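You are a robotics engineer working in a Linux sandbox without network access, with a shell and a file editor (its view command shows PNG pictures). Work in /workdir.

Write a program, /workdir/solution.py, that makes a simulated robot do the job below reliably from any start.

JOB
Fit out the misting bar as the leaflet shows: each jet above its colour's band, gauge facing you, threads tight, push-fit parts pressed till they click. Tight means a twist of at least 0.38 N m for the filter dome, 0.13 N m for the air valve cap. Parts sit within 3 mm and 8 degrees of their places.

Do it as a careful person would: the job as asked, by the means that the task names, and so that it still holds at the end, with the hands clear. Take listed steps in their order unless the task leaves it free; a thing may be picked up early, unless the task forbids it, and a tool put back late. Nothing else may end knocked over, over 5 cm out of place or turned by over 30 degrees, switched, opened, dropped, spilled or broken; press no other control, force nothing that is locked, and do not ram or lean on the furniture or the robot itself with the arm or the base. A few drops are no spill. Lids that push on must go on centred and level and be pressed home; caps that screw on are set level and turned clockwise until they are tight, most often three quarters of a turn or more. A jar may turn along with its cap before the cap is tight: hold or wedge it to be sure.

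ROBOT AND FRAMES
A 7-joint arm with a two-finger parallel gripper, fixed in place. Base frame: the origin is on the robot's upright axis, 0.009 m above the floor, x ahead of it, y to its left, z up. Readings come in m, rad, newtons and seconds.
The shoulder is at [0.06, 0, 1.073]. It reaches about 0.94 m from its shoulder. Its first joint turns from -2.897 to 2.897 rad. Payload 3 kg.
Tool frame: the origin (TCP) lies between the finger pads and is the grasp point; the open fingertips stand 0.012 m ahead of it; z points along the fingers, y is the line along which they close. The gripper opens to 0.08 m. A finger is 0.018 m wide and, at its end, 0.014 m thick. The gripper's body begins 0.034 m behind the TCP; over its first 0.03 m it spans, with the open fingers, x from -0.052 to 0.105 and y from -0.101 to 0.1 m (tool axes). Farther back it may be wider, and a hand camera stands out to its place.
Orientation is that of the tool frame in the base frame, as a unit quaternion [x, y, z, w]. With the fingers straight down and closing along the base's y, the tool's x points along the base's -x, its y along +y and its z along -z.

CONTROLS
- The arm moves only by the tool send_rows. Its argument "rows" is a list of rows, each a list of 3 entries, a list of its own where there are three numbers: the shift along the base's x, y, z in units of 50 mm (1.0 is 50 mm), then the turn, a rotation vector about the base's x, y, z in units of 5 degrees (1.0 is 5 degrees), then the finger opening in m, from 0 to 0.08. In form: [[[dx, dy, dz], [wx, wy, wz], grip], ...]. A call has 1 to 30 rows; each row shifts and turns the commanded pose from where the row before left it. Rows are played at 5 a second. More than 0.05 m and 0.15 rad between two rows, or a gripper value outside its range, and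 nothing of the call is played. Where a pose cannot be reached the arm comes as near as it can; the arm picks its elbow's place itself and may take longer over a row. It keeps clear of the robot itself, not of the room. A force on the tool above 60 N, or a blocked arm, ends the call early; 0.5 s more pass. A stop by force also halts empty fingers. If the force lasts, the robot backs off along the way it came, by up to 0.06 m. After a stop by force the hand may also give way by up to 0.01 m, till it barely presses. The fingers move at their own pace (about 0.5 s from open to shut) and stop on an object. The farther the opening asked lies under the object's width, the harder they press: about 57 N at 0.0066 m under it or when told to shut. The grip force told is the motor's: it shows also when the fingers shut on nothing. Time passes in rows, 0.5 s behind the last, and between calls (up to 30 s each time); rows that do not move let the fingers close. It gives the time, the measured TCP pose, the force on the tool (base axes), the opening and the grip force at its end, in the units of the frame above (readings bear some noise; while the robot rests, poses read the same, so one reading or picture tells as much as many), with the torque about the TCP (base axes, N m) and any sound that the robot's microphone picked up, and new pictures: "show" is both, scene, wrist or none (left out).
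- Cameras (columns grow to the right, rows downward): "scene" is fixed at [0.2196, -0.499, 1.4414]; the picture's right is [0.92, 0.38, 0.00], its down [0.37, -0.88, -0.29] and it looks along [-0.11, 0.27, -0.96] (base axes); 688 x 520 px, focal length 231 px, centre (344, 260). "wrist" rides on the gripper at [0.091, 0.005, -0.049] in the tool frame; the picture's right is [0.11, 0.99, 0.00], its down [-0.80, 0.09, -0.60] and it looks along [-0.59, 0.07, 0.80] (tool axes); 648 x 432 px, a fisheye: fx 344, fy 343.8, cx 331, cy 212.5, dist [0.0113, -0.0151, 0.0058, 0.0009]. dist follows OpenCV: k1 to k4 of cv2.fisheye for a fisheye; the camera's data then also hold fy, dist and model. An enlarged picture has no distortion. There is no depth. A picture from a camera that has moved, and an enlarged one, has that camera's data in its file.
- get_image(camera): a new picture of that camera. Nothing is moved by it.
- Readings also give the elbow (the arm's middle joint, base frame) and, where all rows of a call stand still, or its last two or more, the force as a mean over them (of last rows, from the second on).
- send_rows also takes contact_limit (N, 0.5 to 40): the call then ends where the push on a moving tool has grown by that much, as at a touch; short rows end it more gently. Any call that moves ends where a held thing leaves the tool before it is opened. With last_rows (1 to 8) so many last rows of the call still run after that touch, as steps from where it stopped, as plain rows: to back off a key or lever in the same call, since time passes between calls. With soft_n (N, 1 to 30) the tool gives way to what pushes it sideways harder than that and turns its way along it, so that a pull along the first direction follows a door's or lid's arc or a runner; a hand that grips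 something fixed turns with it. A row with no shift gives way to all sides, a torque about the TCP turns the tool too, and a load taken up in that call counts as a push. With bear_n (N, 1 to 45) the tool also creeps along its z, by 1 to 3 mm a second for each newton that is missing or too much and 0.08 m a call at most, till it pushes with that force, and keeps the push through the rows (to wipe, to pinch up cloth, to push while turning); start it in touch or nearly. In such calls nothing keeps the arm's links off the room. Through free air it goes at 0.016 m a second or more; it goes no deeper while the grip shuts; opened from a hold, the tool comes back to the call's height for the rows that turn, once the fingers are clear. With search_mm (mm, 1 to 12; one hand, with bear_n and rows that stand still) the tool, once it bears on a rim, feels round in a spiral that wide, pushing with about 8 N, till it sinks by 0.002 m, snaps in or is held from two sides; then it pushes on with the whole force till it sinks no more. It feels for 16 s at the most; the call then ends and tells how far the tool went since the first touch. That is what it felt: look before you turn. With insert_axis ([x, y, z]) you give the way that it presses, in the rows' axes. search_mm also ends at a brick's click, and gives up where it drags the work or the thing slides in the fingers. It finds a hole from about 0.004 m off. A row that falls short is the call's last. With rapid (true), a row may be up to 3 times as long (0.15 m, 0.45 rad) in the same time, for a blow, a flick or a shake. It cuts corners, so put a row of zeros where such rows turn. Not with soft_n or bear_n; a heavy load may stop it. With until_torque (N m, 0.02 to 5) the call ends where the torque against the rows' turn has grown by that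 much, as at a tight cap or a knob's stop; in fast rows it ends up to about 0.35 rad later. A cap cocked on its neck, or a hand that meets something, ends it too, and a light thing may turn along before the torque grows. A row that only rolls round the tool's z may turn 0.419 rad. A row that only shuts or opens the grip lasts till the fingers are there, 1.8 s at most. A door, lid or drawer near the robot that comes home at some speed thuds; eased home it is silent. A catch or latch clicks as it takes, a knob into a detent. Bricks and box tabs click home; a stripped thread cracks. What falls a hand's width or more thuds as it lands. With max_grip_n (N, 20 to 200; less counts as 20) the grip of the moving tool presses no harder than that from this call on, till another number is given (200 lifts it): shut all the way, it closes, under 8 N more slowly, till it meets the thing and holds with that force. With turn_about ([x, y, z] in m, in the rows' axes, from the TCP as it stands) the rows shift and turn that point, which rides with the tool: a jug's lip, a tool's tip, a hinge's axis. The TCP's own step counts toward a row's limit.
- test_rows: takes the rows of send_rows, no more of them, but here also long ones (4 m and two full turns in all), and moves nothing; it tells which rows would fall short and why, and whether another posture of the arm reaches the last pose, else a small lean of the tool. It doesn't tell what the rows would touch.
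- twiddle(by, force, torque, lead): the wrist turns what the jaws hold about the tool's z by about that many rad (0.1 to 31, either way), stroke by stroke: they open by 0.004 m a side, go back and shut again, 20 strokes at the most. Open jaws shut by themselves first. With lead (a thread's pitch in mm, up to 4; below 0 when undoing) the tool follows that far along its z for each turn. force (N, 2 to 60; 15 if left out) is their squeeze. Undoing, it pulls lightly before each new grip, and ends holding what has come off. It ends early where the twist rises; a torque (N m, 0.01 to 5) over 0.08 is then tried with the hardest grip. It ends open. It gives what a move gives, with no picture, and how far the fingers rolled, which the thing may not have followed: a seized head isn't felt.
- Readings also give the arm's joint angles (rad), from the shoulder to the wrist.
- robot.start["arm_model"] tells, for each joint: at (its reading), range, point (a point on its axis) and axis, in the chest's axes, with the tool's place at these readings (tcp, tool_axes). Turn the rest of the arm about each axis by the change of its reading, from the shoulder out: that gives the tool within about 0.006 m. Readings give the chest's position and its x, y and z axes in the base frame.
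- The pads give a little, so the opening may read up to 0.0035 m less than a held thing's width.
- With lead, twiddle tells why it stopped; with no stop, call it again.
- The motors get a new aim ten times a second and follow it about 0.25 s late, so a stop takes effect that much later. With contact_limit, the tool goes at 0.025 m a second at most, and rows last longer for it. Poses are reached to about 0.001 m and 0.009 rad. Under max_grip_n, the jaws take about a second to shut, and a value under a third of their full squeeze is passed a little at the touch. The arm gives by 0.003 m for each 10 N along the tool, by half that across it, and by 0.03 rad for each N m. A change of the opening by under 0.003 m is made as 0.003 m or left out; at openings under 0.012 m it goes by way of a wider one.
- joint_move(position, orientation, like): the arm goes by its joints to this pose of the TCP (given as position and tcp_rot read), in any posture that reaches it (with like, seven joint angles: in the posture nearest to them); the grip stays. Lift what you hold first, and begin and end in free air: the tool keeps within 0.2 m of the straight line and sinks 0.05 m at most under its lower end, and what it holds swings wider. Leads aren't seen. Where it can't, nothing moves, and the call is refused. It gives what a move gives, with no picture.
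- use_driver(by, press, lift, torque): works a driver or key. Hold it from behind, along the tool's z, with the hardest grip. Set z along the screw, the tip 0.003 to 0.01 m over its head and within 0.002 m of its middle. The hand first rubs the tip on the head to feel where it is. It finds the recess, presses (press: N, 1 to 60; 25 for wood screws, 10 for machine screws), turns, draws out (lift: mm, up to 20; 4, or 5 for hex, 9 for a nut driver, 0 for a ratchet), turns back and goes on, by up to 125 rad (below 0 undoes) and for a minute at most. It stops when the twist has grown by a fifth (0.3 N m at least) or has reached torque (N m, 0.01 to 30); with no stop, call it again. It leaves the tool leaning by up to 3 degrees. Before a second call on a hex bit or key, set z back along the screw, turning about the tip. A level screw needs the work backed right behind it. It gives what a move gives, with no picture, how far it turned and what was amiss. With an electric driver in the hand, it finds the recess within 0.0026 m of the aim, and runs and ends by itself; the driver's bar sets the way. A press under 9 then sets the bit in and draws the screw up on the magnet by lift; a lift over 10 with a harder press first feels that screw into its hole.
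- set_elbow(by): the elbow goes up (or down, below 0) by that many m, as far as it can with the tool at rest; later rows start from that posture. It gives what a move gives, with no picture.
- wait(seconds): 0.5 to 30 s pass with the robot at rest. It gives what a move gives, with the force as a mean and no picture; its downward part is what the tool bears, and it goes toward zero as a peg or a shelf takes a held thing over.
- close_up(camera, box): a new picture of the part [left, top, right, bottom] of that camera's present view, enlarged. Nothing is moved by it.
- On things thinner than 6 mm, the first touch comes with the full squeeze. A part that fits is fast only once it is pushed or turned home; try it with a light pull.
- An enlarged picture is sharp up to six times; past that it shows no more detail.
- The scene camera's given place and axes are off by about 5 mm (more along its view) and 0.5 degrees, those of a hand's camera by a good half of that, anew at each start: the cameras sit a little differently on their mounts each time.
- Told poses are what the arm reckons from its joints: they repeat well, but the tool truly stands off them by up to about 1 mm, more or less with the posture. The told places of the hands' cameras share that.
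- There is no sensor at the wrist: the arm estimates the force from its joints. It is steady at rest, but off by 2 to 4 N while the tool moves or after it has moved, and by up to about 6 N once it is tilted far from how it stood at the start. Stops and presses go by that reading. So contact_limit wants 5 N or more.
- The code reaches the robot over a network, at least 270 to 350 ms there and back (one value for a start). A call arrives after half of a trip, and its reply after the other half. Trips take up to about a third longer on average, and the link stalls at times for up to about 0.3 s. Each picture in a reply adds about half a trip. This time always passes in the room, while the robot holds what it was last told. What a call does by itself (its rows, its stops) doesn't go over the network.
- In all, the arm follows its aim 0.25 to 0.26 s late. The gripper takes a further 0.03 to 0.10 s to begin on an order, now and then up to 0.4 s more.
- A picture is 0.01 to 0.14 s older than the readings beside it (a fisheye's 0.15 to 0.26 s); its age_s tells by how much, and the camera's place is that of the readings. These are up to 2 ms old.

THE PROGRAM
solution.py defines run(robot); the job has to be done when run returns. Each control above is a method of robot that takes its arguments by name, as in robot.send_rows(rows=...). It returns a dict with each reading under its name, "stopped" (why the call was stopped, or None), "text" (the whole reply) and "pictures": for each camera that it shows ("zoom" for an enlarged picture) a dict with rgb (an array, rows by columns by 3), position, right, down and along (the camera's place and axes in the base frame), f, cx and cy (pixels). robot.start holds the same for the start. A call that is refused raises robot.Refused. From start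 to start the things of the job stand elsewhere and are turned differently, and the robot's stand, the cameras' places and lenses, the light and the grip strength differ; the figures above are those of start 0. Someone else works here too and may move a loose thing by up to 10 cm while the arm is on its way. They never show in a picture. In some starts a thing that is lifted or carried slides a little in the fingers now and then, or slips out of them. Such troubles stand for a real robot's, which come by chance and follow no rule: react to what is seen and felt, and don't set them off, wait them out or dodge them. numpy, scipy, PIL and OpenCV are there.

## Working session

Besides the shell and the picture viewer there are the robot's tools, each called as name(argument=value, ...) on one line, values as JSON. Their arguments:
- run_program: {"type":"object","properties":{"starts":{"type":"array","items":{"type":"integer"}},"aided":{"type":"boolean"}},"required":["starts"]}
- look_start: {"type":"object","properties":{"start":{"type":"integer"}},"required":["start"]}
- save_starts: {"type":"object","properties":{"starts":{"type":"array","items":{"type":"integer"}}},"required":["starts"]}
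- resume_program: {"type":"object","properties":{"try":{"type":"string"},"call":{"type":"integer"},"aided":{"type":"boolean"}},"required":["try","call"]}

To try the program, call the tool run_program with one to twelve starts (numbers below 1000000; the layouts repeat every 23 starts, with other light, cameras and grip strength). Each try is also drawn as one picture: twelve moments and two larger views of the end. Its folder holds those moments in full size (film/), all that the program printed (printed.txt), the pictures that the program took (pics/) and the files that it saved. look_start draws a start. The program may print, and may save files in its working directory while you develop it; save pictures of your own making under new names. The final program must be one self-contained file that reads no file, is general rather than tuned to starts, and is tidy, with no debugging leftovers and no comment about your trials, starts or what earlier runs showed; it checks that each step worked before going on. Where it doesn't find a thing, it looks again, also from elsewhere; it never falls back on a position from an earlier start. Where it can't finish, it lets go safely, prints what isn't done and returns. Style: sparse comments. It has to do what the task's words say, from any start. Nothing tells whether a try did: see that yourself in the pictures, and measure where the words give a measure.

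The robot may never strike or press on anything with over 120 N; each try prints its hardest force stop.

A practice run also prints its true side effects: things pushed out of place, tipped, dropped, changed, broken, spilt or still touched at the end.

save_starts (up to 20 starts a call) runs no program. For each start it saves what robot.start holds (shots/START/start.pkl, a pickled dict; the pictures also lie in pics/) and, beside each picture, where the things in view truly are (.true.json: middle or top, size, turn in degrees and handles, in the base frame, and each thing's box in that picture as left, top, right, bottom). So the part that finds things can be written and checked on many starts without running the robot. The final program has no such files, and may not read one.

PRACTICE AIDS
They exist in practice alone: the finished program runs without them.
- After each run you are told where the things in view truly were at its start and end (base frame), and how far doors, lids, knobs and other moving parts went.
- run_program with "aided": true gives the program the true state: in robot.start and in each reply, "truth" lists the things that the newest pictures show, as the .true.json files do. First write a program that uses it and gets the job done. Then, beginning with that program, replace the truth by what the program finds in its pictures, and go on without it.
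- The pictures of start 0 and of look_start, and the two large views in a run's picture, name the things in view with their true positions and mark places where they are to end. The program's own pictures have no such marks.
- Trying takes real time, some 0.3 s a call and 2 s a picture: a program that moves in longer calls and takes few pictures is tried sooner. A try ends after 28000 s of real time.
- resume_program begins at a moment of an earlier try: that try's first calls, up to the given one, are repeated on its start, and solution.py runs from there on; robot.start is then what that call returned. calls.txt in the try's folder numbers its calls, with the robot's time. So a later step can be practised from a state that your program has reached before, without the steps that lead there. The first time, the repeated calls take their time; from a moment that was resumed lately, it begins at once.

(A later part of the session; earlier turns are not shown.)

```bash
cd /workdir; cat src/g_arm.py src/h_plan.py
```

```text
# ---------------------------------------------------------------- the arm

FINGERS_DOWN = np.diag([-1.0, 1.0, -1.0])


class Setback(Exception):
    """A step did not work out; it may be tried again."""


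def hand_down(yaw, pitch=0.0):
    """Fingers down with the camera looking along yaw; a positive pitch swings the fingers that way too."""
    return turn(UP * yaw) @ turn(-EY * pitch) @ FINGERS_DOWN


class Arm:
    def __init__(self, robot):
        self.robot = robot
        start, model = robot.start, robot.start["arm_model"]
        chest = Pose(start["chest position"], np.array(start["chest axes"]).T)
        self.rest = np.array(model["at"])
        self.limits = np.array(model["range"])
        self.pivots, self.axes = chest(model["point"]), unit(np.array(model["axis"]) @ chest.R.T)
        self.rest_tool = chest * Pose(model["tcp"], np.array(model["tool_axes"]).T)
        self.shoulder = self.pivots[0]
        self.clicked, self.stuck, self.slipped_at = False, False, None
        self.note(start)
        self.aim, self.opening = self.tool, min(self.width, 0.08)
        self.mount = np.zeros(6)
        self.lens = robot.get_image(camera="wrist")["pictures"]["wrist"]
        self.eye = self.tool.inv() * View(self.lens).told

    def note(self, reply):
        self.tool = Pose(reply["position"], Rotation.from_quat(reply["tcp_rot"]).as_matrix())
        self.joints = np.array(reply["joint angles"])
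        self.force = np.array(reply["ft_force"])
        self.width, self.squeeze = reply["gripper_width"], reply["grip_force"]
        self.clicked |= any(sound in str(reply.get("heard")) for sound in ("snap", "click"))
        return reply

    def bearing(self, point):
        return azimuth(point - self.shoulder)

    def split(self, pose):
        """A tool pose's roll from the arm's own direction, and its tilt as a rotation vector in the arm's axes."""
        R = turn(-UP * self.bearing(pose.p)) @ pose.R
        tilt = swing(-UP, R[:, 2])
        middle = -self.limits[6].mean()
        return wrap(azimuth(-(tilt.T @ R)[:, 0]) - middle) + middle, rotvec(tilt)

    def between(self, a, b):
        """Poses from a to b, turning the way round that the wrist allows."""
        (roll_a, tilt_a), (roll_b, tilt_b) = self.split(a), self.split(b)
        sweep = abs(roll_b - roll_a) + norm(tilt_b - tilt_a) + abs(wrap(self.bearing(b.p) - self.bearing(a.p)))
        count = int(max(norm(b.p - a.p) / 0.03, sweep / 0.14)) + 1
        poses = []
        for u in np.arange(1, count + 1) / count:
            p = a.p + u * (b.p - a.p)
            poses.append(Pose(p, turn(UP * self.bearing(p)) @ turn(tilt_a + u * (tilt_b - tilt_a))
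                              @ hand_down(roll_a + u * (roll_b - roll_a))))
        return poses

    def forward(self, q):
        link, pivots, axes = Pose(), [], []
        for pivot, axis, change in zip(self.pivots, self.axes, q - self.rest):
            pivots.append(link(pivot))
            axes.append(link.R @ axis)
            R = turn(axis * change)
            link = link * Pose(pivot - R @ pivot, R)
        return link * self.rest_tool, np.array(pivots), np.array(axes)

    def solve(self, pose):
        """Joint angles for a tool pose with the elbow up and some room to every limit, or None."""
        wrist, shoulder = self.rest_tool.local(self.pivots[5]), pose.local(self.shoulder)
        links = np.linalg.norm(np.diff(self.pivots[[1, 3, 5]], axis=0), axis=1)
        if np.hypot(norm(shoulder[:2]) - norm(wrist[:2]), shoulder[2] - wrist[2]) > links.sum() - 3 * MM:
            return None
        q = np.array([self.bearing(pose.p), 0.6, 0, 1.7, 0, 0.85, -self.split(pose)[0]])
        low, high = self.limits[:, 0] + 0.1, self.limits[:, 1] - 0.1
        low[3] = 0.55
        weight = np.array([1, 1, 0.35, 1, 0.7, 1, 1])
        for _ in range(30):
            q = np.clip(q, low, high)
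            tool, pivots, axes = self.forward(q)
            error = np.concatenate([pose.p - tool.p, 0.3 * rotvec(pose.R @ tool.R.T)])
            if norm(error) < 0.5 * MM:
                return q
            J = np.vstack([np.cross(axes, tool.p - pivots).T, 0.3 * axes.T])
            free = weight
            for _ in range(2):
                step = free ** 2 * (J.T @ np.linalg.solve(J * free ** 2 @ J.T + 1e-5 * np.eye(6), error))
                free = np.where((q + step < low) & (q <= low) | (q + step > high) & (q >= high), 0, free)
            q = q + step * min(1, 0.5 / np.abs(step).max())
        return None

    def waypoints(self, poses, stride):
        points = [self.aim]
        for pose in poses:
            last = points[-1]
            shift, swivel = pose.p - last.p, rotvec(pose.R @ last.R.T)
            count = int(max(norm(shift) / stride, norm(swivel) / 0.14) * 0.999) + 1
            points += [Pose(last.p + u * shift, turn(u * swivel) @ last.R) for u in np.arange(1, count + 1) / count]
        return points[1:]

    def move(self, *poses, stride=0.035, settle=1, **options):
        """Goes through the poses; returns why it was stopped on the way, or None."""
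        ahead = self.waypoints(poses + poses[-1:] * settle, stride)
        while ahead:
            leg = ahead[:30]
            rows = [[((b.p - a.p) / 0.05).tolist(), (np.degrees(rotvec(b.R @ a.R.T)) / 5).tolist(), self.opening]
                    for a, b in zip([self.aim] + leg, leg)]
            stopped = self.note(self.robot.send_rows(rows=rows, **options))["stopped"]
            self.aim = self.tool if stopped else leg[-1]
            if not stopped:
                ahead = ahead[30:]
            elif "left the tool" in stopped:  # the next look at the fingers tells whether it is really gone
                self.slipped_at = self.tool.p
                reached = np.argmin([norm(pose.p - self.tool.p) + 0.1 * norm(pose.R - self.tool.R) for pose in leg])
                ahead = self.waypoints(ahead[reached + 1:], stride)
            else:
                return stopped
        return None

    def go(self, *poses, stride=0.035):
        """Moves through free air."""
        far = norm(poses[-1].p - self.tool.p) > 8 * MM
        stopped = self.move(*poses, stride=stride, settle=2)
        miss, twist = self.tool.p - self.aim.p, rotvec(self.tool.R @ self.aim.R.T)
        if far:
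            share = 1.0 if norm(miss) > MM else 0.4
            self.aim = Pose(self.aim.p + share * miss, turn(twist * (1.0 if norm(twist) > 0.012 else 0.4)) @ self.aim.R)
        if stopped or norm(miss) > 0.015 or norm(twist) > 0.1:
            self.aim, self.stuck = self.tool, True
            raise Setback(f"the arm did not get through ({stopped or 'out of reach'})")

    def unwind(self):
        """Brings the joints back to their usual posture for the tool's present pose."""
        joints, self.stuck = self.solve(self.tool), False
        if joints is not None and np.abs(joints - self.joints).max() > 0.8:
            self.note(self.robot.joint_move(position=self.tool.p.tolist(), like=joints.tolist(),
                                            orientation=Rotation.from_matrix(self.tool.R).as_quat().tolist()))
            self.aim = self.tool

    def grip(self, opening, force=200):
        self.opening = float(np.clip(opening, 0, 0.08))
        self.move(self.aim, max_grip_n=force)
        return self.width

    def mean_squeeze(self):
        return np.mean([self.note(self.robot.wait(seconds=0.5))["grip_force"] for _ in range(3)])

    def twiddle(self, **how):
        stopped = self.note(self.robot.twiddle(**how))["stopped"]
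        self.aim, self.opening = self.tool, min(self.width, 0.08)
        return stopped

    def camera(self, tool=None):
        """The hand camera as it would stand with the tool at that pose."""
        view = View(self.lens, tool or self.tool, opening=self.width)
        view.told = view.tool * self.eye
        view.remount(self.mount)
        return view

    def aimed_at(self, point, R, distance, ahead=0.0):
        """The tool pose that has the point in the middle of the picture, or that angle further from the fingers."""
        eye = self.camera(Pose(R=R)).cam
        return Pose(point - eye.p - distance * turn(R[:, 1] * ahead) @ eye.axis, R)

    def picture(self):
        return View(self.robot.get_image(camera="wrist")["pictures"]["wrist"], self.tool, self.mount, self.width)

    def close_up(self, point, radius):
        view = self.camera()
        half = np.clip(np.arctan(radius / norm(point - view.cam.p)) * view.f[0], 50, view.size[1] / 2)
        middle = np.clip(view.project(point), half, view.size - half)
        box = [int(round(x)) for x in (*(middle - half), *(middle + half))]
        return View(self.robot.close_up(camera="wrist", box=box)["pictures"]["zoom"], self.tool, self.mount, self.width)


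# ---------------------------------------------------------------- planning

SNUG, ROOMY, WIDE = 2, 6, 14
MOST_LEAN = np.radians(54)
FULL_REACH = 0.94
FINGER_PLAY = {SNUG: 3.5 * MM, ROOMY: 8 * MM, WIDE: 8 * MM}


@lru_cache(maxsize=256)
def hand_points(opening, first_box=0):
    """Points on the hand (opening in mm), with a margin round all but the fingers."""
    points = []
    for i, (low, high) in list(enumerate(hand_boxes(opening * MM)))[first_box:]:
        margin, step = (0, 3.5 * MM) if i < 6 else (3 * MM, 8 * MM) if i < 12 else (3 * MM, 14 * MM)
        low, high = low - margin, high + margin
        grid = np.stack(np.meshgrid(*[np.linspace(a, b, int((b - a) / step) + 2) for a, b in zip(low, high)]), -1)
        points.append(grid[(np.isclose(grid, low) | np.isclose(grid, high)).any(-1)])
    return np.concatenate(points)


class Relief:
    """The heights of things over the bench, in cells of a millimetre, widened by each of the margins."""
    CORNER, SIZE = np.array([-0.65, -0.5, 0]), (1000, 1400)
    BALL = unit(np.random.default_rng(0).normal(size=(400, 3)))

    def __init__(self, bench, solids):
        self.frame = bench.bar * Pose(self.CORNER)
        heights = np.zeros(self.SIZE, np.float32)
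        for frame, (low, high) in bench.slabs():
            corners = [low, [high[0], low[1], 0], high, [low[0], high[1], 0]]
            cv2.fillConvexPoly(heights, np.int32(self.cells(frame(corners))[::-1]).T.copy(), high[2])
        points = np.concatenate([pose(shape.skin) for shape, pose in solids] + [bench.leaflet_face(2 * MM)])
        np.maximum.at(heights, self.cells(points), np.float32(points[:, 2] - bench.level))
        self.maps = {0: heights}
        for margin in range(1, WIDE + 1):
            heights = cv2.dilate(heights, cv2.getStructuringElement((cv2.MORPH_CROSS, cv2.MORPH_RECT)[margin % 2], (3, 3)))
            if margin in (SNUG, ROOMY, WIDE):
                self.maps[margin] = heights

    def cells(self, points):
        x, y, _ = np.round(self.frame.local(points) / MM).astype(int).T
        return np.clip(y, 0, self.SIZE[0] - 1), np.clip(x, 0, self.SIZE[1] - 1)

    def lift(self, points, margin):
        """How far the points must rise to be clear; below 0, the room left under them."""
        return float((self.maps[margin][self.cells(points)] + self.frame.p[2] - points[:, 2]).max())

    def hand_lift(self, tool, opening, margin, tips=True):
        return self.lift(tool(hand_points(round(opening / MM), 0 if tips else 2)), margin)

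    def arm_lift(self, pivots, axes):
        wrist, elbow = pivots[5], pivots[3]
        middles = [wrist + side * axes[5] + share * (elbow - wrist) for side in (-0.005, 0.04, 0.08) for share in (0, 0.25, 0.5)]
        return self.lift(np.concatenate([middle + 0.056 * self.BALL for middle in middles]), ROOMY)


Grasp = namedtuple("Grasp", "cost tool opening width square")


class Planner:
    """Chooses how to take a part and how to set it down, among the given solids."""

    def __init__(self, arm, bench, solids):
        self.arm, self.bench, self.relief = arm, bench, Relief(bench, solids)

    def reaches(self, tool):
        q = self.arm.solve(tool)
        return q is not None and self.relief.arm_lift(*self.arm.forward(q)[1:]) < 0

    def strain(self, tool):
        """Prefers the fingers upright or leaning outward, with the camera on the arm's side."""
        roll, tilt = self.arm.split(tool)
        return 0.12 * abs(roll) + 0.6 * abs(tilt[0]) + max(tilt[1], -0.3 * tilt[1])

    def approaches(self, part, pose):
        """Hand rotations for a grasp: cost, rotation, and whether the fingers close square to the part's axis."""
        axis, pitches = pose.axis, np.radians([0, -8, 8, -16, 16, -24, 24, -31, 31, -35, -40, -45, 45])
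        if abs(axis[2]) > 0.7:
            lean = swing(UP * np.sign(axis[2]), axis)
            count = 4 if part.kind == "gauge" else 24
            first = azimuth(pose.R[:, 0] if part.kind == "gauge" else self.bench.bar.R[:, 0])
            ways = [(abs(pitch), lean @ hand_down(first + k * 2 * np.pi / count, pitch), True)
                    for k in range(count) for pitch in pitches]
            return ways + [(-0.5, R, False) for cost, R, _ in ways if part.kind == "ring" and cost == 0]
        ways = []
        for k, pitch, roll in product(range(24), pitches, (0, -0.15, 0.15, -0.33, 0.33, -0.5, 0.5)):
            yaw, square = k * np.pi / 12, k % 12 == 0
            R = hand_down(azimuth(axis) + yaw, pitch)
            if square and (roll == 0 or part.kind != "gauge"):
                ways.append((2.5 * abs(roll), turn(axis * roll) @ R, True))
            elif abs(roll) < 0.2 and part.kind not in ("dome", "cartridge", "riser"):
                cost = 0.5 + abs(np.sin(2 * yaw)) + (part.kind != "jet") * abs(np.sin(yaw)) + 4 * abs(roll)
                ways.append((cost, turn(heading(azimuth(axis) + yaw) * roll) @ R, False))
        return ways

    def grasp(self, part, pose, cost, R, square, margins):
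        """The grasp with the hand turned like R, shifted a little if that makes room for it, or None."""
        handling, mm = HANDLING[part.kind], self.bench.mm
        by_faces = part.kind == "gauge" and abs(R[:, 1] @ pose.R[:, 1]) > 0.7
        by_wall = part.kind == "ring" and not square
        grip = pose(UP * (handling.grip + 8 * by_faces) * mm)
        if self.relief.hand_lift(Pose(grip, R), 2 * part.shape.radius, margins[-1]) > 0.03:
            return None
        stretch = heading(self.arm.bearing(grip)) * 6.5 * MM * (norm(grip - self.arm.shoulder) > FULL_REACH - 0.02)
        shifts = [EY * RING_WALL * mm, -EY * RING_WALL * mm] if by_wall else [0 * EX, 5.5 * MM * EX, -5.5 * MM * EX]
        for margin, shift in product(margins, shifts):
            tool = Pose(grip - stretch - R @ (shift + UP * PAD_NOTCH[2]), R)
            x, y, z = tool.local(pose(part.shape.points)).T
            y = y[(np.abs(x) < 0.011) & (z < 0.011) & (np.abs(y) < (0.012 if by_wall else 1))]
            width = np.ptp(y)
            if not square:
                tool = tool.shifted(R[:, 1] * (y.min() + width / 2))
            opening = min(width + 2 * FINGER_PLAY[margin], 0.08)
            lift = max(self.relief.hand_lift(tool, w, margin) for w in (opening, width + 0.01 * (part.kind == "ring")))
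            lift = max(lift + (-0.8 if by_wall else 1.2) * MM, 0)
            tool = tool.shifted(UP * lift)
            x, _, z = tool.local(grip) - UP * PAD_NOTCH[2]
            if abs(x) < 6 * MM and z < (9 if by_wall else handling.leeway) * MM:
                return Grasp(cost + 30 * lift + 100 * abs(shift[0]) + (margin == SNUG), tool, opening, width, square)
        return None

    def grasps(self, part, pose, margins=(ROOMY, SNUG), toll=lambda R, square: 0):
        """The grasps that the arm can make, the best first; toll adds to their cost."""
        middle = pose(part.shape.middle)
        ways = [(cost + toll(R, square), R, square) for cost, R, square in self.approaches(part, pose)]
        queue = [(cost + self.strain(Pose(middle, R)), i, R, square) for i, (cost, R, square) in enumerate(ways) if cost < np.inf]
        heapify(queue)
        while queue:
            cost, i, *way = heappop(queue)
            if len(way) == 1:
                if self.reaches(way[0].tool):
                    yield way[0]
            elif grasp := self.grasp(part, pose, cost, *way, margins):
                heappush(queue, (grasp.cost, i, grasp))

    def ease(self, part):
        return next((grasp.cost for grasp in self.grasps(part, part.pose)), np.inf)

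    def seating(self, slot, hold, width):
        """The best turn of the held part on its seat, as its pose there, or None."""
        def cost(yaw, margin):
            off_face = 0.3 * abs(yaw) + 5 * (yaw != 0)
            return self.strain(seats[yaw] * hold.inv()) + 0.5 * (margin == SNUG) + off_face * (slot.kind == "gauge")

        seats = {yaw: Pose(slot.seat.p, turn(UP * yaw) @ slot.seat.R) for yaw in np.arange(-12, 12) * np.pi / 12}
        drop = {"float": slot.depth / 2, "ring": slot.depth}.get(slot.kind, 0)
        for yaw, margin in sorted(product(seats, (ROOMY, SNUG)), key=lambda way: cost(*way)):
            tool = seats[yaw] * hold.inv()
            hover = tool.shifted(UP * 0.05 + heading(self.arm.bearing(tool.p)) * 0.004)
            if (self.relief.hand_lift(tool, min(width + 0.012, 0.08), margin, tips=False) < drop
                    and self.reaches(tool) and self.reaches(hover)):
                return seats[yaw]
        return None

    def direct(self, part, pose, slot, margins=(ROOMY, SNUG)):
        """A grasp with which the part can go straight onto its seat, or None."""
        def toll(R, square):
            lean = angle(-R[:, 2], pose.axis) if square or part.kind == "ring" else np.inf
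            return lean if lean < MOST_LEAN else np.inf

        failed = []
        for grasp in self.grasps(part, pose, margins, toll):
            hold = grasp.tool.inv() * pose
            if all(angle(hold.axis, axis) > 0.05 for axis in failed):
                if self.seating(slot, hold, grasp.width):
                    return grasp
                failed.append(hold.axis)
        return None

    def free_spots(self, part, near):
        """Bare places on the bench, the roomy and near ones first."""
        bench, relief = self.bench, self.relief
        room = cv2.distanceTransform(np.uint8(relief.maps[SNUG] < MM), cv2.DIST_L2, 5) * MM
        spots = bench.bar([[x, y, 0] for x in np.arange(-0.36, 0.48, 0.015) for y in np.arange(bench.front + 0.06, 0, 0.015)])
        room = room[relief.cells(spots)]
        cost = (np.linalg.norm(spots - near, axis=1) - 6 * np.minimum(room, part.shape.reach + 0.04)
                + 2 * np.maximum(np.abs(np.linalg.norm((spots - self.arm.shoulder)[:, :2], axis=1) - 0.6) - 0.08, 0))
        chosen = []
        for i in np.argsort(cost):
            if room[i] > part.shape.reach + 0.008 and all(norm(spots[i] - spot) > 0.04 for spot in chosen):
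                chosen.append(spots[i])
        return chosen[:16]

    def rests(self, part, pose, tool, width):
        """Poses in which the part, held like that, can be set down on the bench."""
        hold, axis = tool.inv() * pose, pose.axis
        if part.kind == "ring" or (axis[2] > 0.7 and part.kind not in ("riser", "jet", "gauge")):
            axes = [UP * np.sign(axis[2])]
        else:
            sides = [azimuth(axis)] if abs(axis[2]) <= 0.7 else [azimuth(tool.R[:, 0]) + half for half in (0, np.pi)]
            axes = [unit(heading(side) + UP * LYING_PITCH.get(part.kind, 0)) for side in sides]
        turns = [swing(axis, new) @ pose.R for new in axes]
        if abs(axes[0][2]) < 0.7 and part.kind != "gauge":  # a lying part may be rolled till the fingers are level
            turns = [min((R @ turn(UP * roll) for roll in np.arange(-10, 11) * 0.06),
                         key=lambda R: abs((R @ hold.R.T)[2, 1]) + 0.2 * (R @ hold.R.T)[2, 2]) for R in turns]
        turns = [turn(UP * k * np.pi / 6) @ R for R in turns for k in range(12)]
        turns = [R for R in turns if part.kind != "gauge" or abs(R[2, 1]) > 0.9]
        for spot in self.free_spots(part, pose.p):
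            rests = [Pose(spot - (R @ part.shape.middle) * [1, 1, 0] - UP * (part.shape.points @ R[2]).min(), R) for R in turns]
            for rest in sorted(rests, key=lambda rest: self.strain(rest * hold.inv())):
                if self.relief.hand_lift(rest * hold.inv(), min(width + 0.012, 0.08), ROOMY) < 2 * MM:
                    yield rest

    def detour(self, part, slot, later=None):
        """A grasp, and a pose to set the part down in from which it is easier to fit, or None."""
        later, flip = later or self, part.pose.axis[2] < -0.7
        grasps = self.grasps(part, part.pose, toll=lambda R, square: np.inf if flip and R[2, 2] < -0.8 else 0)
        for grasp, margin in ((grasp, margin) for grasp in islice(grasps, 5) for margin in (WIDE, SNUG)):
            hold = grasp.tool.inv() * part.pose
            for rest in islice(self.rests(part, part.pose, grasp.tool, grasp.width), 80):
                askew = (rest.turned(turn(UP * yaw), rest(part.shape.middle)) for yaw in (-0.2, 0.2))
                if self.reaches(rest * hold.inv()) and (flip or all(later.direct(part, p, slot, (margin,)) for p in askew)):
                    return grasp, rest
        return None

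    def drag(self, part):
        """For a part that can't be gripped: the shut fingertips' pose on top of it and a shift to more room, or None."""
        relief, pose = self.relief, part.pose
        points, middle = pose(part.shape.points), pose(part.shape.middle)
        floor = self.bench.support(middle)
        room = cv2.distanceTransform(np.uint8(relief.maps[SNUG] < floor - self.bench.level + 4 * MM), cv2.DIST_L2, 5) * MM

        def snags(shift):
            return np.sum(relief.maps[0][relief.cells(points + shift)] + self.bench.level > points[:, 2] + 2 * MM)

        def gain(shift):
            before, after = np.minimum(room[relief.cells(np.array([middle, middle + shift]))], 0.045)
            rolling = norm(np.cross(shift, pose.axis)) * (abs(pose.axis[2]) < 0.7 and part.kind != "gauge")
            return after - before - 0.1 * norm(shift) - 2 * max(rolling - 0.01, 0)

        shifts = [heading(k * np.pi / 12) * length for k in range(24) for length in (0.008, 0.013, 0.02, 0.03, 0.045)]
        top = np.array([*middle[:2], points[:, 2].max()])
        tools = []
        for k, (pitch, roll) in product(range(24), [(0, 0)] + [t for a in (0.15, -0.15, 0.3, -0.3) for t in ((a, 0), (0, a))]):
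            R = hand_down(k * np.pi / 12, pitch) @ turn(EX * roll)
            tips = product([7 * np.sign(pitch)] if pitch else (0, 4, -4, 7, -7), [11 * np.sign(roll)] if roll else (0, 7, -7))
            tools += [Pose(top - R @ [x, y, 12] * MM, R) for x, y in tips]
        tools.sort(key=lambda tool: self.strain(tool) + 100 * norm((tool.p - top)[:2]) + 5 * norm(tool.axis[:2]))
        tools = list(islice((tool for tool in tools if relief.hand_lift(tool, 0, SNUG) < -2 * MM and self.reaches(tool)), 60))
        for shift in sorted(shifts, key=gain, reverse=True):
            if (gain(shift) > 2 * MM and self.bench.support(middle + shift + unit(shift) * 4 * MM) == floor
                    and max(snags(shift * u) for u in (0.25, 0.5, 0.75, 1)) <= snags(0) + 2):
                for tool in tools:
                    if all(relief.hand_lift(tool.shifted(shift * u), 0, SNUG) < -2 * MM for u in (0.3, 0.6, 1)):
                        return tool, shift
        return None

    def next_move(self, part, slot):
        grasp = self.direct(part, part.pose, slot)
        return (grasp, None) if grasp else self.detour(part, slot)
```

```bash
cd /workdir; sed -n 155,215p src/i_job.py; cat src/d_models.py
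```

```text
        self.close_on(grasp.tool, grasp.opening, grasp.width, part)
        hold = grasp.tool.inv() * part.pose
        if grasp.square:
            grip = hold(UP * HANDLING[part.kind].grip * self.bench.mm)
            hold = hold.turned(swing(hold.axis, hold.axis * [1, 0, 1]), grip).shifted(-EY * grip[1])
        self.held, self.hold, self.span, self.taken_from = part, hold, arm.width, part.pose
        part.pose, part.handled, arm.slipped_at = None, True, None
        for rise in (0.009, 0.021) if part.kind == "ring" else ():
            arm.go(grasp.tool.shifted(UP * rise), stride=0.003)
            if arm.mean_squeeze() < 0.4:
                arm.move(grasp.tool, stride=0.003, contact_limit=7)
                self.let_go()
                raise Setback("the ring slides in the fingers")
        arm.go(grasp.tool.shifted(UP * 0.021), stride=0.006)
        if part.kind == "ring" or arm.slipped_at is not None:
            self.check_hold()
        return rest

    def close_on(self, tool, opening, width, part):
        arm = self.arm
        self.descend(tool, opening)
        if part.kind == "ring" and width > part.shape.radius:
            return self.pinch_lightly(2 * part.shape.radius)
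        if not 0.3 * width < arm.grip(0, HANDLING[part.kind].force) < width + 0.008:
            raise Setback(f"the fingers did not get the {part.name}")

    def descend(self, tool, opening):
        arm = self.arm
        arm.opening = opening
        arm.go(tool.shifted(UP * max(arm.aim.p[2] - tool.p[2] - 0.012, 0.01)))
        if arm.move(tool, stride=0.005, contact_limit=9) and arm.tool.p[2] > tool.p[2] + 2 * MM:
            raise Setback("the fingers met something on their way down")

    def pinch_lightly(self, width):
        """Shuts again and again till the pads just touch: a ring squeezed any harder buckles and springs out."""
        arm, aim = self.arm, width + 0.2 * MM
        for _ in range(45):
            arm.grip(width + 5 * MM)
            arm.grip(aim)
            squeeze = arm.mean_squeeze() if 0.4 < arm.squeeze < 2.2 else arm.squeeze
            if 0.6 < squeeze < 1.8:
                return
            aim += 0.17 * MM if squeeze > 1 else -0.11 * MM
        raise Setback("the fingers did not get the ring")

    def drag(self, part):
        """Slides a low part out of a corner with the fingertips on top of it; tells whether that was possible."""
        arm = self.arm
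        for looked in (False, True):
            plan = part.pose(part.shape.points)[:, 2].max() < self.bench.level + 0.036 and self.planner(part).drag(part)
            if not plan:
                return False
            tool, shift = plan
            self.travel(tool.shifted(UP * 0.03), 0)
            if not looked:
                self.sight(part)
        arm.move(tool.shifted(-UP * 5 * MM), stride=0.002, contact_limit=6)
        pressed = arm.aim.shifted(-UP * 2.5 * MM)
        arm.move(pressed)
        arm.move(pressed.shifted(shift), stride=0.003, contact_limit=14)
        part.pose = part.pose.shifted((arm.tool.p - tool.p) * [1, 1, 0])
# ---------------------------------------------------------------- the hand, the bar and the parts

SEEN_BOXES = 7
PAD_NOTCH = np.array([8.8, 0, 3.2]) * MM
BENCH_HEIGHT = 0.735
PORT_X, PORT_TOP = np.array([0, 65, 130, 195]), 56
FIXTURES = {"gauge port": (-65, 58), "head": (-135, 70), "valve": (260, 78)}
PLATE = np.array([[-205, -44, 0], [314, 44, 8]])
CLAMPS = [np.array([[x - 5, -19, 0], [x + 5, 19, 18]]) for x in (-90, 32, 163, 226)]
RACK = np.array([[-115, -85, 0], [115, 25, 16]])
BOARD, BOARD_HOLE = np.array([[-40, -35, 0], [110, 35, 16]]), np.array([80, 0, 16])
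GAUGE_CENTRE = UP * 44
RING_WALL = 24
ROUGHNESS = {"dome": 1.0 * MM, "cap": 0.7 * MM, "gauge": 0.6 * MM}
HOLDER_LEVEL = {"riser": 5, "ring": 25, "jet": 7}
SEARCH_ORDER = ("dome", "cap", "ring", "cartridge", "float", "gauge", "riser", "jet", "spreader")
COLOURS = ("blue", "orange", "green", "red")
ALONG_X = turn(EY * np.pi / 2)
ALONG_Y = turn(-EX * np.pi / 2)

# Heights in mm: where a part is gripped, how much higher will do, how deep it sits; the grip force in N.
Handling = namedtuple("Handling", "grip leeway depth force fixing")
HANDLING = {
    "float": Handling(34, 6.5, 26, 25, "loose"),
    "ring": Handling(0.5, 5.5, 11.4, 20, "loose"),
    "cartridge": Handling(52, 6.5, 10, 30, "loose"),
    "cap": Handling(12, 6.5, 10.2, 40, "thread"),
    "dome": Handling(40, 6.5, 8, 200, "thread"),
    "gauge": Handling(44, 6.5, 12, 200, "click"),
    "riser": Handling(71, 7, 11, 200, "click"),
    "jet": Handling(16.5, 7, 9, 200, "click"),
    "spreader": Handling(16.9, 6.5, 8, 40, "click"),
}

PROFILES = {
    "port": [([(0, -11), (10.8, -11), (10.8, -3), (10, -3), (10, -1), (9, 0), (5, 0), (4.15, -0.9), (4.15, -10),
               (0, -10)], [3, 7])],
    "pipe": [([(0, -203), (8, -203), (8, -189), (14.5, -189)]
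              + [(r, x + dx) for x in (-65, *PORT_X, 260) for r, dx in ((14, -18), (16, -18), (16, 18), (14, 18))]
              + [(14, 287), (17, 287), (17, 305), (0, 305)], [], Pose(UP * 28 * MM, ALONG_X))],
    "holder": [([(0, 0), (30, 0), (30, 16), (0, 16)], [])],
    "peg": [([(0, -9), (23.5, -9), (23.5, 0), (20.3, 0), (20.3, 5), (19, 6.5), (0, 6.5)], [])],
    "gauge port": [([(0, -12), (11, -12), (11, -1), (10, 0), (6.8, 0), (5.93, -0.9), (5.93, -11), (0, -11)], [5])],
    "head": [([(0, -62), (26.7, -62), (26.7, -11.9), (26.4, -11.6), (21.5, -11.6), (21.5, -0.9), (20.6, 0), (16.3, 0),
               (15.6, -0.7), (15.6, -10), (0, -10)], [2, 5, 8])],
    "valve": [([(0, -35), (15, -35), (15, -1), (14, 0), (12, 0), (10.9, -1), (10.9, -30), (0, -30)], [5])],
    "float": [([(0, 0), (8, 0), (10, 2), (10, 34), (8, 36), (0, 36)], [])],
    "ring": [([(22.4, 0), (26.4, 0), (26.4, 3.5), (22.4, 3.5)], [])],
    "cartridge": [([(11.5, 0), (14, 0), (15, 1), (15, 5), (14.3, 5), (14.3, 28), (15, 28), (15, 32), (14.3, 32),
                    (14.3, 55), (15, 55), (15, 59), (14, 60), (11.5, 60)], [0, 4, 5, 8, 9, 13])],
    "cap": [([(15.5, 0), (19, 0), (19, 18.7), (15, 24.6), (2.9, 24.6), (2.9, 21.5), (13, 21.5), (15.5, 17)], [0, 4])],
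    "dome": [([(22, 0), (26, 0), (26, 13.3), (24.3, 15.5), (23.4, 57), (18.5, 64.3), (0, 64.3), (0, 61), (17, 61),
               (22, 13)], [0])],
    "gauge": [([(0, 0), (4.8, 0), (5.75, 1), (5.75, 12), (8.7, 12), (8.7, 24), (0, 24)], []),
              ([(0, -11), (20.6, -11), (22, -9.6), (22, 9.6), (20.6, 11), (0, 11)], [1, 4], Pose(GAUGE_CENTRE * MM, ALONG_Y))],
    "riser": [([(0, 0), (3.2, 0), (4, 0.8), (4, 11), (7.5, 11), (7.5, 14), (6, 15), (6, 63), (8, 66), (8, 78), (7, 79),
                (4.9, 79), (4.1, 78.2), (4.1, 69), (0, 69)], [12])],
    "jet": [([(0, 0), (3.2, 0), (4, 0.8), (4, 9), (8.6, 9), (8.6, 21.2), (7.1, 23), (3, 23), (3, 30), (2.2, 31),
              (0, 31)], [])],
    "spreader": [([(3.1, 0), (6.7, 0), (7.4, 0.7), (7.4, 10.3), (5.1, 12.3), (10.5, 16.2), (10.5, 17.8), (0, 17.8),
                   (0, 9), (3.1, 9)], [0, 3, 6])],
}


@lru_cache
def make_shapes(scale):
    return {name: Shape(*[Lathe(*spec, scale=scale) for spec in specs]) for name, specs in PROFILES.items()}


def hand_boxes(opening):
    """The hand as boxes (low corner, high corner) in tool axes; the fingertips come first."""
    w = opening / 2 / MM
    boxes = []
    for x, y0, y1, z0, z1 in ((9, 0, 13.5, -5, 12), (9.5, 5, 20, -15, -5), (10.5, 8, 26, -34, -15)):
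        boxes += [((-x, w + y0, z0), (x, w + y1, z1)), ((-x, -w - y1, z0), (x, -w - y0, z1))]
    boxes += [((-19, -101, -55), (19, 101, -35)), ((-26, -104, -104), (26, 104, -55)),
              ((-53, -16, -81), (0, 16, -42)), ((66, -20, -84), (96, 20, -44)), ((96, -20, -84), (108, 20, -55)),
              ((25, -10, -100), (70, 10, -62)), ((-46, -46, -260), (46, 46, -88)),
              ((-56, -56, -160), (0, 0, -105)), ((-68, -68, -160), (-10, -10, -108)),
              ((-82, -82, -160), (-28, -28, -110)), ((-62, -62, -270), (62, 62, -160))]
    return np.array(boxes) * MM
```

```bash
cd /workdir; cat src/f_bench.py
```

```text
# ---------------------------------------------------------------- what is on the bench

HUES = {"blue": (222, 25), "green": (138, 25), "orange": (21, 12), "red": (-1, 18), "yellow": (46, 9)}
STOCK = [("float", "yellow"), ("ring", "red"), ("cartridge", "yellow"), ("cap", "red"), ("dome", "black"),
         ("gauge", "grey")] + [("riser", "black"), ("spreader", "grey")] * 4 + [("jet", c) for c in COLOURS]
FIXED_PLACES = (("float", "valve"), ("ring", "head"), ("cartridge", "head"), ("cap", "valve"), ("dome", "head"),
                ("gauge", "gauge port"))
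LYING_PITCH = {"spreader": 0.19, "dome": -0.02}
WORK_AREA = np.array([[-0.56, -0.36], [0.66, 0.26]])
LEAFLET_LEAN = np.radians(31)


def hsv(rgb):
    return cv2.cvtColor(np.float32(rgb).reshape(1, -1, 3), cv2.COLOR_RGB2HSV)[0].T.reshape((3,) + np.shape(rgb)[:-1])


def ramp(x, zero, one):
    return np.clip((x - zero) / (one - zero), 0, 1)


def warmth(rgb):
    return (rgb[..., 0] - rgb[..., 2]) / (rgb[..., 0] + rgb[..., 2] + 0.05)


class Part:
    def __init__(self, kind, colour, shape):
        self.kind, self.colour, self.shape = kind, colour, shape
        self.name = f"{colour} jet" if kind == "jet" else kind
        self.pose = self.hue = self.last = self.safe_at = None
        self.fitted, self.handled, self.setbacks = False, False, 0


class Slot:
    """The place of one part: in or on the mouth of its host, a (shape, pose) pair."""

    def __init__(self, kind, host, mm, name=None):
        self.kind, self.host, self.name = kind, host, name or kind
        self.depth = HANDLING[kind].depth * mm
        self.mouth = host[1](UP * host[0].height)
        self.seat = Pose(self.mouth - UP * self.depth, host[1].R)

    def rise(self, pose):
        """How far a part at that pose stands above the seat; endless if it is not in the mouth."""
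        off = pose.p - self.seat.p
        return off[2] if norm(off[:2]) < 3 * MM and off[2] < self.depth and pose.axis[2] > 0.99 else np.inf


class Bench:
    """The bar, the parts and the things round them, as far as they have been seen."""

    def __init__(self, bar, scale, views):
        self.bar, self.mm, self.shapes = bar, MM * scale, make_shapes(scale)
        self.level = bar.p[2]
        self.parts = [Part(kind, colour, self.shapes[kind]) for kind, colour in STOCK]
        self.ports = [Pose(bar(np.array([x, 0, PORT_TOP]) * self.mm), bar.R) for x in PORT_X]
        self.sites = {name: Pose(bar(np.array([x, 0, top]) * self.mm), bar.R) for name, (x, top) in FIXTURES.items()}
        self.rack = self.board = self.leaflet = self.wood = None
        self.front, self.refuted = WORK_AREA[0, 1], []
        rim = np.array([heading(a) for a in np.arange(12) * np.pi / 6]) * 7 * self.mm
        self.white = self.colour_at([(view, port.p + rim) for view in views for port in self.ports])
        self.bands = self.read_bands(views)

    def slots(self):
        """Every place to be filled, in the leaflet's order."""
        def stacked(kind, below, names):
            return [Slot(kind, (self.shapes[s.kind], s.seat), self.mm, name) for s, name in zip(below, names)]

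        fixed = [Slot(kind, (self.shapes[site], self.sites[site]), self.mm) for kind, site in FIXED_PLACES]
        risers = [Slot("riser", (self.shapes["port"], port), self.mm) for port in self.ports]
        jets = stacked("jet", risers, [f"{band} jet" for band in self.bands])
        return fixed + risers + jets + stacked("spreader", jets, [None] * 4)

    @staticmethod
    def colour_at(spots):
        seen = [sample(view.smooth(0.8), view.project(points))[view.inside(view.project(points), 2)
                                                               & ~behind_hand(view, points)] for view, points in spots]
        return np.median(np.concatenate(seen), 0)

    def read_bands(self, views):
        """The band colour of each port; the light shifts all four hues alike."""
        hues = []
        for port in self.ports:
            spots = [(view, np.array([port.p + (heading(azimuth(view.cam.p - port.p) + a) * 10.8 - UP * 7) * self.mm
                                      for a in np.linspace(-0.7, 0.7, 7)])) for view in views]
            hues.append(hsv(self.colour_at(spots) / self.white)[0])

        def mismatch(order):
            off = wrap(np.radians(np.array(hues) - [HUES[colour][0] for colour in order]))
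            return off.var() + 0.1 * off.mean() ** 2

        return min(permutations(COLOURS), key=mismatch)

    def tint(self, colour):
        """A function that tells, from 0 to 1, how much pixels have that colour."""
        def share(rgb):
            rgb = rgb / self.white
            hue, saturation, value = hsv(rgb)
            if colour in HUES:
                middle, width = HUES[colour]
                pale = 0.28 if middle > 90 else np.clip(hsv(self.wood)[1] + 0.04, 0.42, 0.54)
                off = np.abs((hue - middle + 180) % 360 - 180)
                return ramp(off, width + 3, width - 2) * ramp(saturation, pale, pale + 0.13)
            if colour == "black":
                return ramp((rgb[..., 0] - rgb[..., 2]) / (self.wood[0] - self.wood[2]), 0.5, 0.2) * ramp(value, 0.72, 0.5)
            return ramp(warmth(rgb) / warmth(self.wood), 0.7, 0.1) * ramp(value, 0.35, 0.55)

        return share

    def slabs(self):
        """The flat things on the bench, each as a frame and two corners in it."""
        known = [(self.bar, PLATE), (self.rack, RACK), (self.board, BOARD)] + [(self.bar, clamp) for clamp in CLAMPS]
        return [(frame, corners * self.mm) for frame, corners in known if frame]

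    def support(self, point):
        tops = [high[2] for frame, (low, high) in self.slabs()
                if np.all(((frame.local(point) > low) & (frame.local(point) < high))[:2])]
        return self.level + max(tops, default=0)

    def solids(self, *but):
        """The bar's fittings and the parts, as (shape, pose) pairs."""
        return ([(self.shapes["pipe"], self.bar)] + [(self.shapes["port"], port) for port in self.ports]
                + [(self.shapes[name], pose) for name, pose in self.sites.items()]
                + [(part.shape, part.pose) for part in self.parts if part.pose and part not in but])

    def holder(self, part, pose):
        """What hides some of a part that stands in the rack or on the peg."""
        foot = HOLDER_LEVEL.get(part.kind, np.inf) * self.mm + self.level
        if pose.axis[2] < 0.9 or abs(pose.p[2] - foot) > 7 * MM:
            return []
        if part.kind == "ring":
            return [(self.shapes["peg"], Pose([*pose.p[:2], foot]))]
        return [(self.shapes["holder"], Pose([*pose.p[:2], self.level]))]

    def likeness(self, view, part, pose, others, by_colour=True):
        """How well the picture bears out that the part is at that pose, from 0 to 1, and how much of it shows."""
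        slack = ROUGHNESS.get(part.kind, 0.35 * MM)
        match = Match(view, part.shape, pose, max(MM, 1.5 * slack), others)
        if match.share < 0.3 or match.outline.sum() < 8:
            return 0.0, 0.0
        inside = sample(view.smooth(0.8), match.uv - max(1.2 * MM / match.pixel, 2) * match.n)
        edges = match.support(slack).mean()
        colour = self.tint(part.colour)(inside).mean() / (0.45 if part.kind in ("float", "ring", "cap", "jet") else 0.2)
        stem = match.P[:, 2] < 21 * self.mm
        if part.kind == "gauge" and stem.sum() > 15:  # its mirror sides make weak edges, so the brass stem counts too
            hue, saturation, _ = hsv(inside[stem] / self.white)
            edges *= 0.7 + 0.55 * ramp(np.mean((np.abs(hue - 44) < 14) & (saturation > hsv(self.wood)[1] + 0.1)), 0.1, 0.4)
        return edges * (min(1, colour) if by_colour else 1), match.share

    def stances(self, part):
        """The ways in which a part can rest: its rotation, and how high its foot is if it is in its holder."""
        upright = [turn(UP * a) for a in np.arange(12) * np.pi / 12] if part.kind == "gauge" else [np.eye(3)]
        ways = [(R, None) for R in upright if part.kind not in ("riser", "jet")]
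        if part.kind in HOLDER_LEVEL:
            ways.append((np.eye(3), HOLDER_LEVEL[part.kind] * self.mm))
        if part.kind in ("cap", "dome", "spreader"):
            ways.append((turn(EX * np.pi), None))
        if part.kind == "ring" and part.handled:  # it may hang askew on its peg or on the bar
            askew = [turn(heading(k * np.pi / 6) * tilt) for k in range(12) for tilt in (0.2, 0.42, 0.65)]
            ways += [(R, foot and foot * self.mm) for R in askew for foot in (None, 29, 46, 66)]
        if part.kind != "ring":
            lying = turn(EY * (np.pi / 2 - LYING_PITCH.get(part.kind, 0))) @ turn(UP * np.pi / 2)
            count = {"riser": 72, "gauge": 72, "dome": 48, "spreader": 16, "cap": 16}.get(part.kind, 24)
            ways += [(turn(UP * a) @ lying, None) for a in np.arange(count) * 2 * np.pi / count]
        return ways

    def resting(self, view, uv, shape, R, foot):
        middle = R @ shape.middle
        if foot is None:
            height = middle[2] - (shape.points @ R[2]).min()
            height += self.support(view.at_height(uv, self.level + height + 4 * MM))
        else:
            height = self.level + foot + middle[2]
        return Pose(view.at_height(uv, height) - middle, R)

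    def recognise(self, view, part, uv, radius):
        """The likeliest pose of the part within radius of that pixel, with its likeness."""
        shape = part.shape
        point = view.at_height(uv, self.level + shape.reach)
        others = [(s, p) for s, p in self.solids(part)
                  if norm(p(s.middle) - point) < s.reach + shape.reach + radius + 0.06]
        hunt = Hunt(view, shape, point, radius, None if part.colour == "grey" else self.tint(part.colour))
        tries = [(*hunt.best(self.resting(view, uv, shape, *way)), way) for way in self.stances(part)]
        tries.sort(key=lambda t: -t[0])
        best, spread = (0.0, None), np.array([3 * MM, 3 * MM, 1.5 * MM, 0.06, 0.06, 0.15])
        for score, spot, way in tries[:4] + [t for t in tries[4:] if t[2][0][2, 2] > 0.99][:2]:
            if score < max(0.14, 0.65 * tries[0][0]):
                continue
            start = self.resting(view, spot, shape, *way)
            round_it = others + self.holder(part, start)
            askew = part.kind == "ring" and start.axis[2] < 0.99
            pose = fit([view], shape, start, spread * (1 + 2 * askew), round_it, (4 * MM,) + FINE)
            likeness, share = self.likeness(view, part, pose, round_it)
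            likeness *= min(1, 0.7 + share ** 2) * (1 - 0.08 * askew)
            if likeness > best[0] and abs((pose(shape.middle) - start(shape.middle))[2]) < 0.012:
                best = (likeness, pose)
        return best

    def confirm(self, view, part, pose):
        """The part's pose in a close view, given where it should be, or None."""
        middle = pose(part.shape.middle)
        others = [(s, p) for s, p in self.solids(part) if norm(p(s.middle) - middle) < s.reach + 0.1] + self.holder(part, pose)
        starts = [pose]
        if part.kind == "jet" and pose.axis[2] < 0.7:
            starts.append(pose.turned(turn(UP * np.pi), pose(UP * 16 * self.mm)))
        fits = [fit([view], part.shape, start, [3 * MM, 3 * MM, MM, 0.05, 0.05, 0.15], others, (4 * MM,) + FINE) for start in starts]
        best = max([(self.likeness(view, part, found, others)[0], found) for found in fits], key=lambda b: b[0])
        if best[0] < 0.8:
            best = max(best, self.recognise(view, part, view.project(middle), 0.016), key=lambda b: b[0])
        self.score = best
        if best[0] < 0.52:
            return None
        flipped = part.kind == "gauge" and best[1].R[:, 1] @ pose.R[:, 1] < 0
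        return best[1] * Pose(R=turn(UP * np.pi * flipped))

    def in_mouth(self, view, part, seat):
        """The part's pose if it stands on or straight above the seat, or None."""
        others = [(s, p) for s, p in self.solids(part) if norm(p(s.middle) - seat.p) < s.reach + 0.1]
        axes = turn(UP * azimuth(seat.p - view.cam.p))
        fits = [fit([view], part.shape, seat.shifted(UP * rise * MM), [1e-6, 1.5 * MM, 2 * MM, 0.02, 0.01, 0.1], others, FINE, axes)
                for rise in (0, 2.5, 5, 7.5, 10)]
        best = max([(self.likeness(view, part, found, others)[0], found) for found in fits], key=lambda b: b[0])
        self.score = best
        return best[1] if best[0] > (0.8 if part.kind == "ring" else 0.6) else None

    def borne_out(self, views, part, pose):
        """The part's mean likeness in those of the views that show its place, or 1 if none does."""
        others = self.solids(part) + self.holder(part, pose)
        scores = [self.likeness(view, part, fit([view], part.shape, pose, [1.5 * MM] * 3 + [0.04] * 3, others,
                                                (3.5 * MM,) + FINE), others)
                  for view in views if view.inside(view.project(pose(part.shape.middle)), 35)]
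        likeness, share = np.array(scores + [(1, 0.01)]).T
        return np.average(likeness, weights=share ** 2)

    def blobs(self, view, part):
        """Patches of the part's colour and size that no known thing accounts for: (strength, pixel)."""
        step = 3
        uv = np.stack(np.meshgrid(*[np.arange(1, n, step) for n in view.size]), -1)
        rgb = sample(view.smooth(1.5), uv)
        colour = self.tint(part.colour)(rgb).astype(np.float32)
        if part.colour == "grey":
            colour *= np.minimum(rgb.mean(2) / np.median(rgb), 1.5)
        points = view.at_height(uv, self.level + part.shape.reach)
        on_bar = self.bar.local(points)[..., :2]
        free = np.all((on_bar > (WORK_AREA[0, 0], self.front - 0.012)) & (on_bar < WORK_AREA[1]), -1)
        free[free] = ~behind_hand(view, points[free])
        free = free.astype(np.uint8)
        clouds = [pose(shape.points[::5]) for shape, pose in self.solids() if shape is not self.shapes["peg"]]
        for cloud in clouds + [self.leaflet_face(0.03)]:
            cloud = cloud[unit(cloud - view.cam.p) @ view.cam.axis > 0.3]
            if len(cloud) > 2:
                cv2.fillConvexPoly(free, cv2.convexHull(np.int32(view.project(cloud) / step)), 0)
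        free = cv2.erode(free, None)
        size = 0.7 * part.shape.radius / view.pixel(points[len(points) // 2, points.shape[1] // 2]) / step
        colour *= free if part.colour != "grey" else 1
        contrast = cv2.GaussianBlur(colour, (0, 0), size) - cv2.GaussianBlur(colour, (0, 0), 2.5 * size)
        contrast = contrast * (free | (part.kind == "ring")) / {"ring": 0.25, "cartridge": 0.5}.get(part.kind, 1)
        found = []
        while len(found) < 10:
            _, strength, _, spot = cv2.minMaxLoc(contrast)
            if strength < 0.07:
                break
            found.append((strength, uv[spot[::-1]]))
            cv2.circle(contrast, spot, int(2.5 * size) + 2, 0, -1)
        if part.kind == "spreader":  # grey on grey makes no patch
            plate = view.project(self.bar([np.array([x, y, 20]) * self.mm for x in range(-195, 315, 36) for y in (-32, 32)]))
            found += [(0.1, spot) for spot in plate[view.inside(plate, 60)]]
        if part.kind == "riser":  # they stand in a row
            row = [p.pose(p.shape.middle) for p in self.parts if p.kind == "riser" and p.pose and not p.fitted]
            beside = [view.project(a + unit(b - a) * side * self.mm) for a, b in zip(row, row[1:] + row[:1]) for side in (-60, 60)]
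            found += [(0.24, spot) for spot in beside if view.inside(spot, 40)]
        return found

    def search(self, views):
        """Looks in the views for the parts whose place is not known."""
        for weakest, enough in ((0.25, 0.72), (0.07, 0.6)):
            tried = {}
            for part in sorted(self.parts, key=lambda p: SEARCH_ORDER.index(p.kind)):
                if part.pose:
                    continue
                if part.name not in tried:
                    blobs = [(strength * view.centrality(uv), view, uv)
                             for view in views for strength, uv in self.blobs(view, part) if strength > weakest]
                    tried[part.name] = iter(sorted(blobs, key=lambda b: -b[0])[:120 if part.kind == "spreader" else 25])
                for _, view, uv in tried[part.name]:
                    if any(other.pose and other.name == part.name and view.covers(other, uv) for other in self.parts):
                        continue
                    likeness, pose = self.recognise(view, part, uv, max(part.shape.reach, 0.02))
                    needed = enough + 0.12 * (part.kind == "spreader")
                    plain = likeness > 0.75 and part.colour != "grey"
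                    if (likeness > needed and not self.taken(part, pose)
                            and (bo := self.borne_out([] if plain else [v for v in views if v is not view], part, pose)) > needed - 0.1):
                        part.pose, part.seen = pose, (likeness, view, bo)
                        if part.kind == "gauge":
                            self.find_dial(views, part)
                        break
        self.tell_red_from_orange(views)

    def review(self, views):
        """Forgets the places of loose parts that are no longer there, and looks for all that are missing."""
        for part in self.parts:
            if part.pose and not part.fitted and self.borne_out(views, part, part.pose) < 0.35:
                part.last, part.pose = part.pose.p, None
        self.search(views)

    def tell_red_from_orange(self, views):
        jets = [part for part in self.parts if part.name in ("orange jet", "red jet")]
        for jet in jets:
            if jet.pose and jet.hue is None:
                body = jet.pose(jet.shape.points[::7] * [0.6, 0.6, 0.2] + UP * 13 * self.mm)
                jet.hue = wrap(np.radians(hsv(self.colour_at([(view, body) for view in views]) / self.white)[0]))
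        orange, red = jets
        if orange.pose and red.pose and orange.hue < red.hue:
            orange.pose, orange.hue, red.pose, red.hue = red.pose, red.hue, orange.pose, orange.hue

    def taken(self, part, pose):
        """Whether something else is already there, or close looks have shown that the part isn't."""
        points, middle = pose(part.shape.points[::3]), pose(part.shape.middle)
        if sum(kind == part.kind and norm(place - middle) < 8 * MM for kind, place in self.refuted) > 1:
            return True
        for shape, other in self.solids(part):
            if norm(other(shape.middle) - middle) < shape.reach + part.shape.reach:
                inside = (shape.crossings(other.local(points), np.ones(3)) > 0).sum(1) % 2
                if inside.mean() > (0.08 if part.kind == "spreader" else 0.3):
                    return True
        return any(other.pose and other is not part and not other.fitted
                   and norm(other.pose(other.shape.middle) - middle) < 0.012 for other in self.parts)

    def find_dial(self, views, gauge):
        """Turns the gauge's frame so that the face with the marks on it looks along -y."""
        centre = GAUGE_CENTRE * self.mm
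        sights = [(unit(gauge.pose.local(view.cam.p) - centre)[1], view) for view in views
                  if view.inside(view.project(gauge.pose(centre)), 30)]
        side, view = max(sights, key=lambda s: abs(s[0]), default=(0, None))
        if abs(side) < 0.3:
            return
        x, z = np.meshgrid(*[np.arange(-17, 17, 0.5)] * 2)
        face = gauge.pose(centre + np.stack([x, 0 * x + 11 * np.sign(side), z], -1) * self.mm)
        grey = cv2.GaussianBlur(sample(view.smooth(0.8), view.project(face)).mean(2), (0, 0), 0.8)
        marks = 1 - grey / (cv2.morphologyEx(grey, cv2.MORPH_CLOSE, np.ones((11, 11))) + 1e-6)
        self.marks = (side, np.percentile(marks[np.hypot(x, z) < 14], 90))
        if (self.marks[1] > 0.07) == (side > 0):
            gauge.pose = gauge.pose * Pose(R=turn(UP * np.pi))

    def leaflet_face(self, step):
        if self.leaflet is None:
            return np.zeros((0, 3))
        frame, width = self.leaflet
        x, z = np.meshgrid(np.linspace(0, width, int(width / step) + 2), np.arange(0, 0.38, step))
        return frame(np.stack([x, z * np.tan(LEAFLET_LEAN), z], -1).reshape(-1, 3))

    def map_top(self, views):
        """Finds the colour of the bench top, its front edge and the foot of the leaflet."""
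        cell, low, high = 4 * MM, np.array([-0.45, -0.45]), (0.55, 0.32)
        plans = [plan_view(view, self.bar, low, high, cell) for view in views]
        x, y = np.meshgrid(np.arange(low[0], high[0], cell), np.arange(low[1], high[1], cell))
        self.wood = np.median(np.concatenate([rgb[seen & (np.abs(y + 0.08) < 0.15)] for rgb, seen in plans]), 0) / self.white
        seen = np.any([seen for _, seen in plans], 0)
        wood = np.any([seen & (warmth(rgb / self.white) > 0.55 * warmth(self.wood)) for rgb, seen in plans], 0)
        self.front = y[np.argmax(wood.sum(1) > 0.6 * seen.sum(1) + 10), 0]
        paper = np.float32(np.where(wood, -1, seen & (y > PLATE[1, 1] * self.mm + 0.008)))
        best, middle = 0.7, tuple((np.array([0.06, 0.13]) - low) / cell)
        for yaw in np.arange(-30, 31):
            warp = cv2.getRotationMatrix2D(middle, float(yaw), 1)
            level = cv2.warpAffine(paper, warp, paper.shape[::-1])
            band = cv2.blur(level, (91, 5))
            _, score, _, (u, v) = cv2.minMaxLoc(band[6:] - band[:-6])
            if score > best:
                gaps = np.flatnonzero(np.r_[True, level[v + 4:v + 10, 1:-1].mean(0) < -0.3, True])
                left, right = min(gaps[gaps <= u].max(), u - 45), max(gaps[gaps >= u].min(), u + 45)
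                corner = cv2.invertAffineTransform(warp) @ [left, v + 3, 1] * cell + low
                best = score
                self.leaflet = (self.bar * Pose([*corner, 0], turn(UP * np.radians(yaw))), (right - left) * cell)

    def map_holders(self, views):
        """Places the rack by the risers that stand in it, and the ring's board by the hole beside the ring."""
        def standing(kind):
            return [p.pose.p for p in self.parts if p.kind == kind and p.pose and self.holder(p, p.pose)]

        feet = sorted(standing("riser"), key=lambda p: p @ self.bar.R[:, 0])
        if len(feet) == 4:
            self.rack = Pose([*np.mean(feet, 0)[:2], self.level], turn(UP * azimuth(feet[-1] - feet[0])))
        for foot in standing("ring"):
            def darkness(yaw):
                hole = Pose([*foot[:2], self.level], turn(UP * yaw))(BOARD_HOLE * self.mm)
                rim = np.array([heading(a) for a in np.arange(8) * np.pi / 4]) * self.mm
                spots = [[(view, hole + r * rim) for view in views] for r in (2.5, 12)]
                return np.nan_to_num(self.colour_at(spots[0]).mean() / self.colour_at(spots[1]).mean(), nan=1)

            yaws = np.radians(np.arange(0, 360, 1.5))
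            dark = np.array([darkness(yaw) for yaw in yaws])
            yaw = yaws[np.argmin(sum(np.roll(dark, k) for k in range(-2, 3)))]
            self.board = Pose([*foot[:2], self.level], turn(UP * yaw))
            self.sites["peg"] = Pose(self.board(UP * HOLDER_LEVEL["ring"] * self.mm))
```

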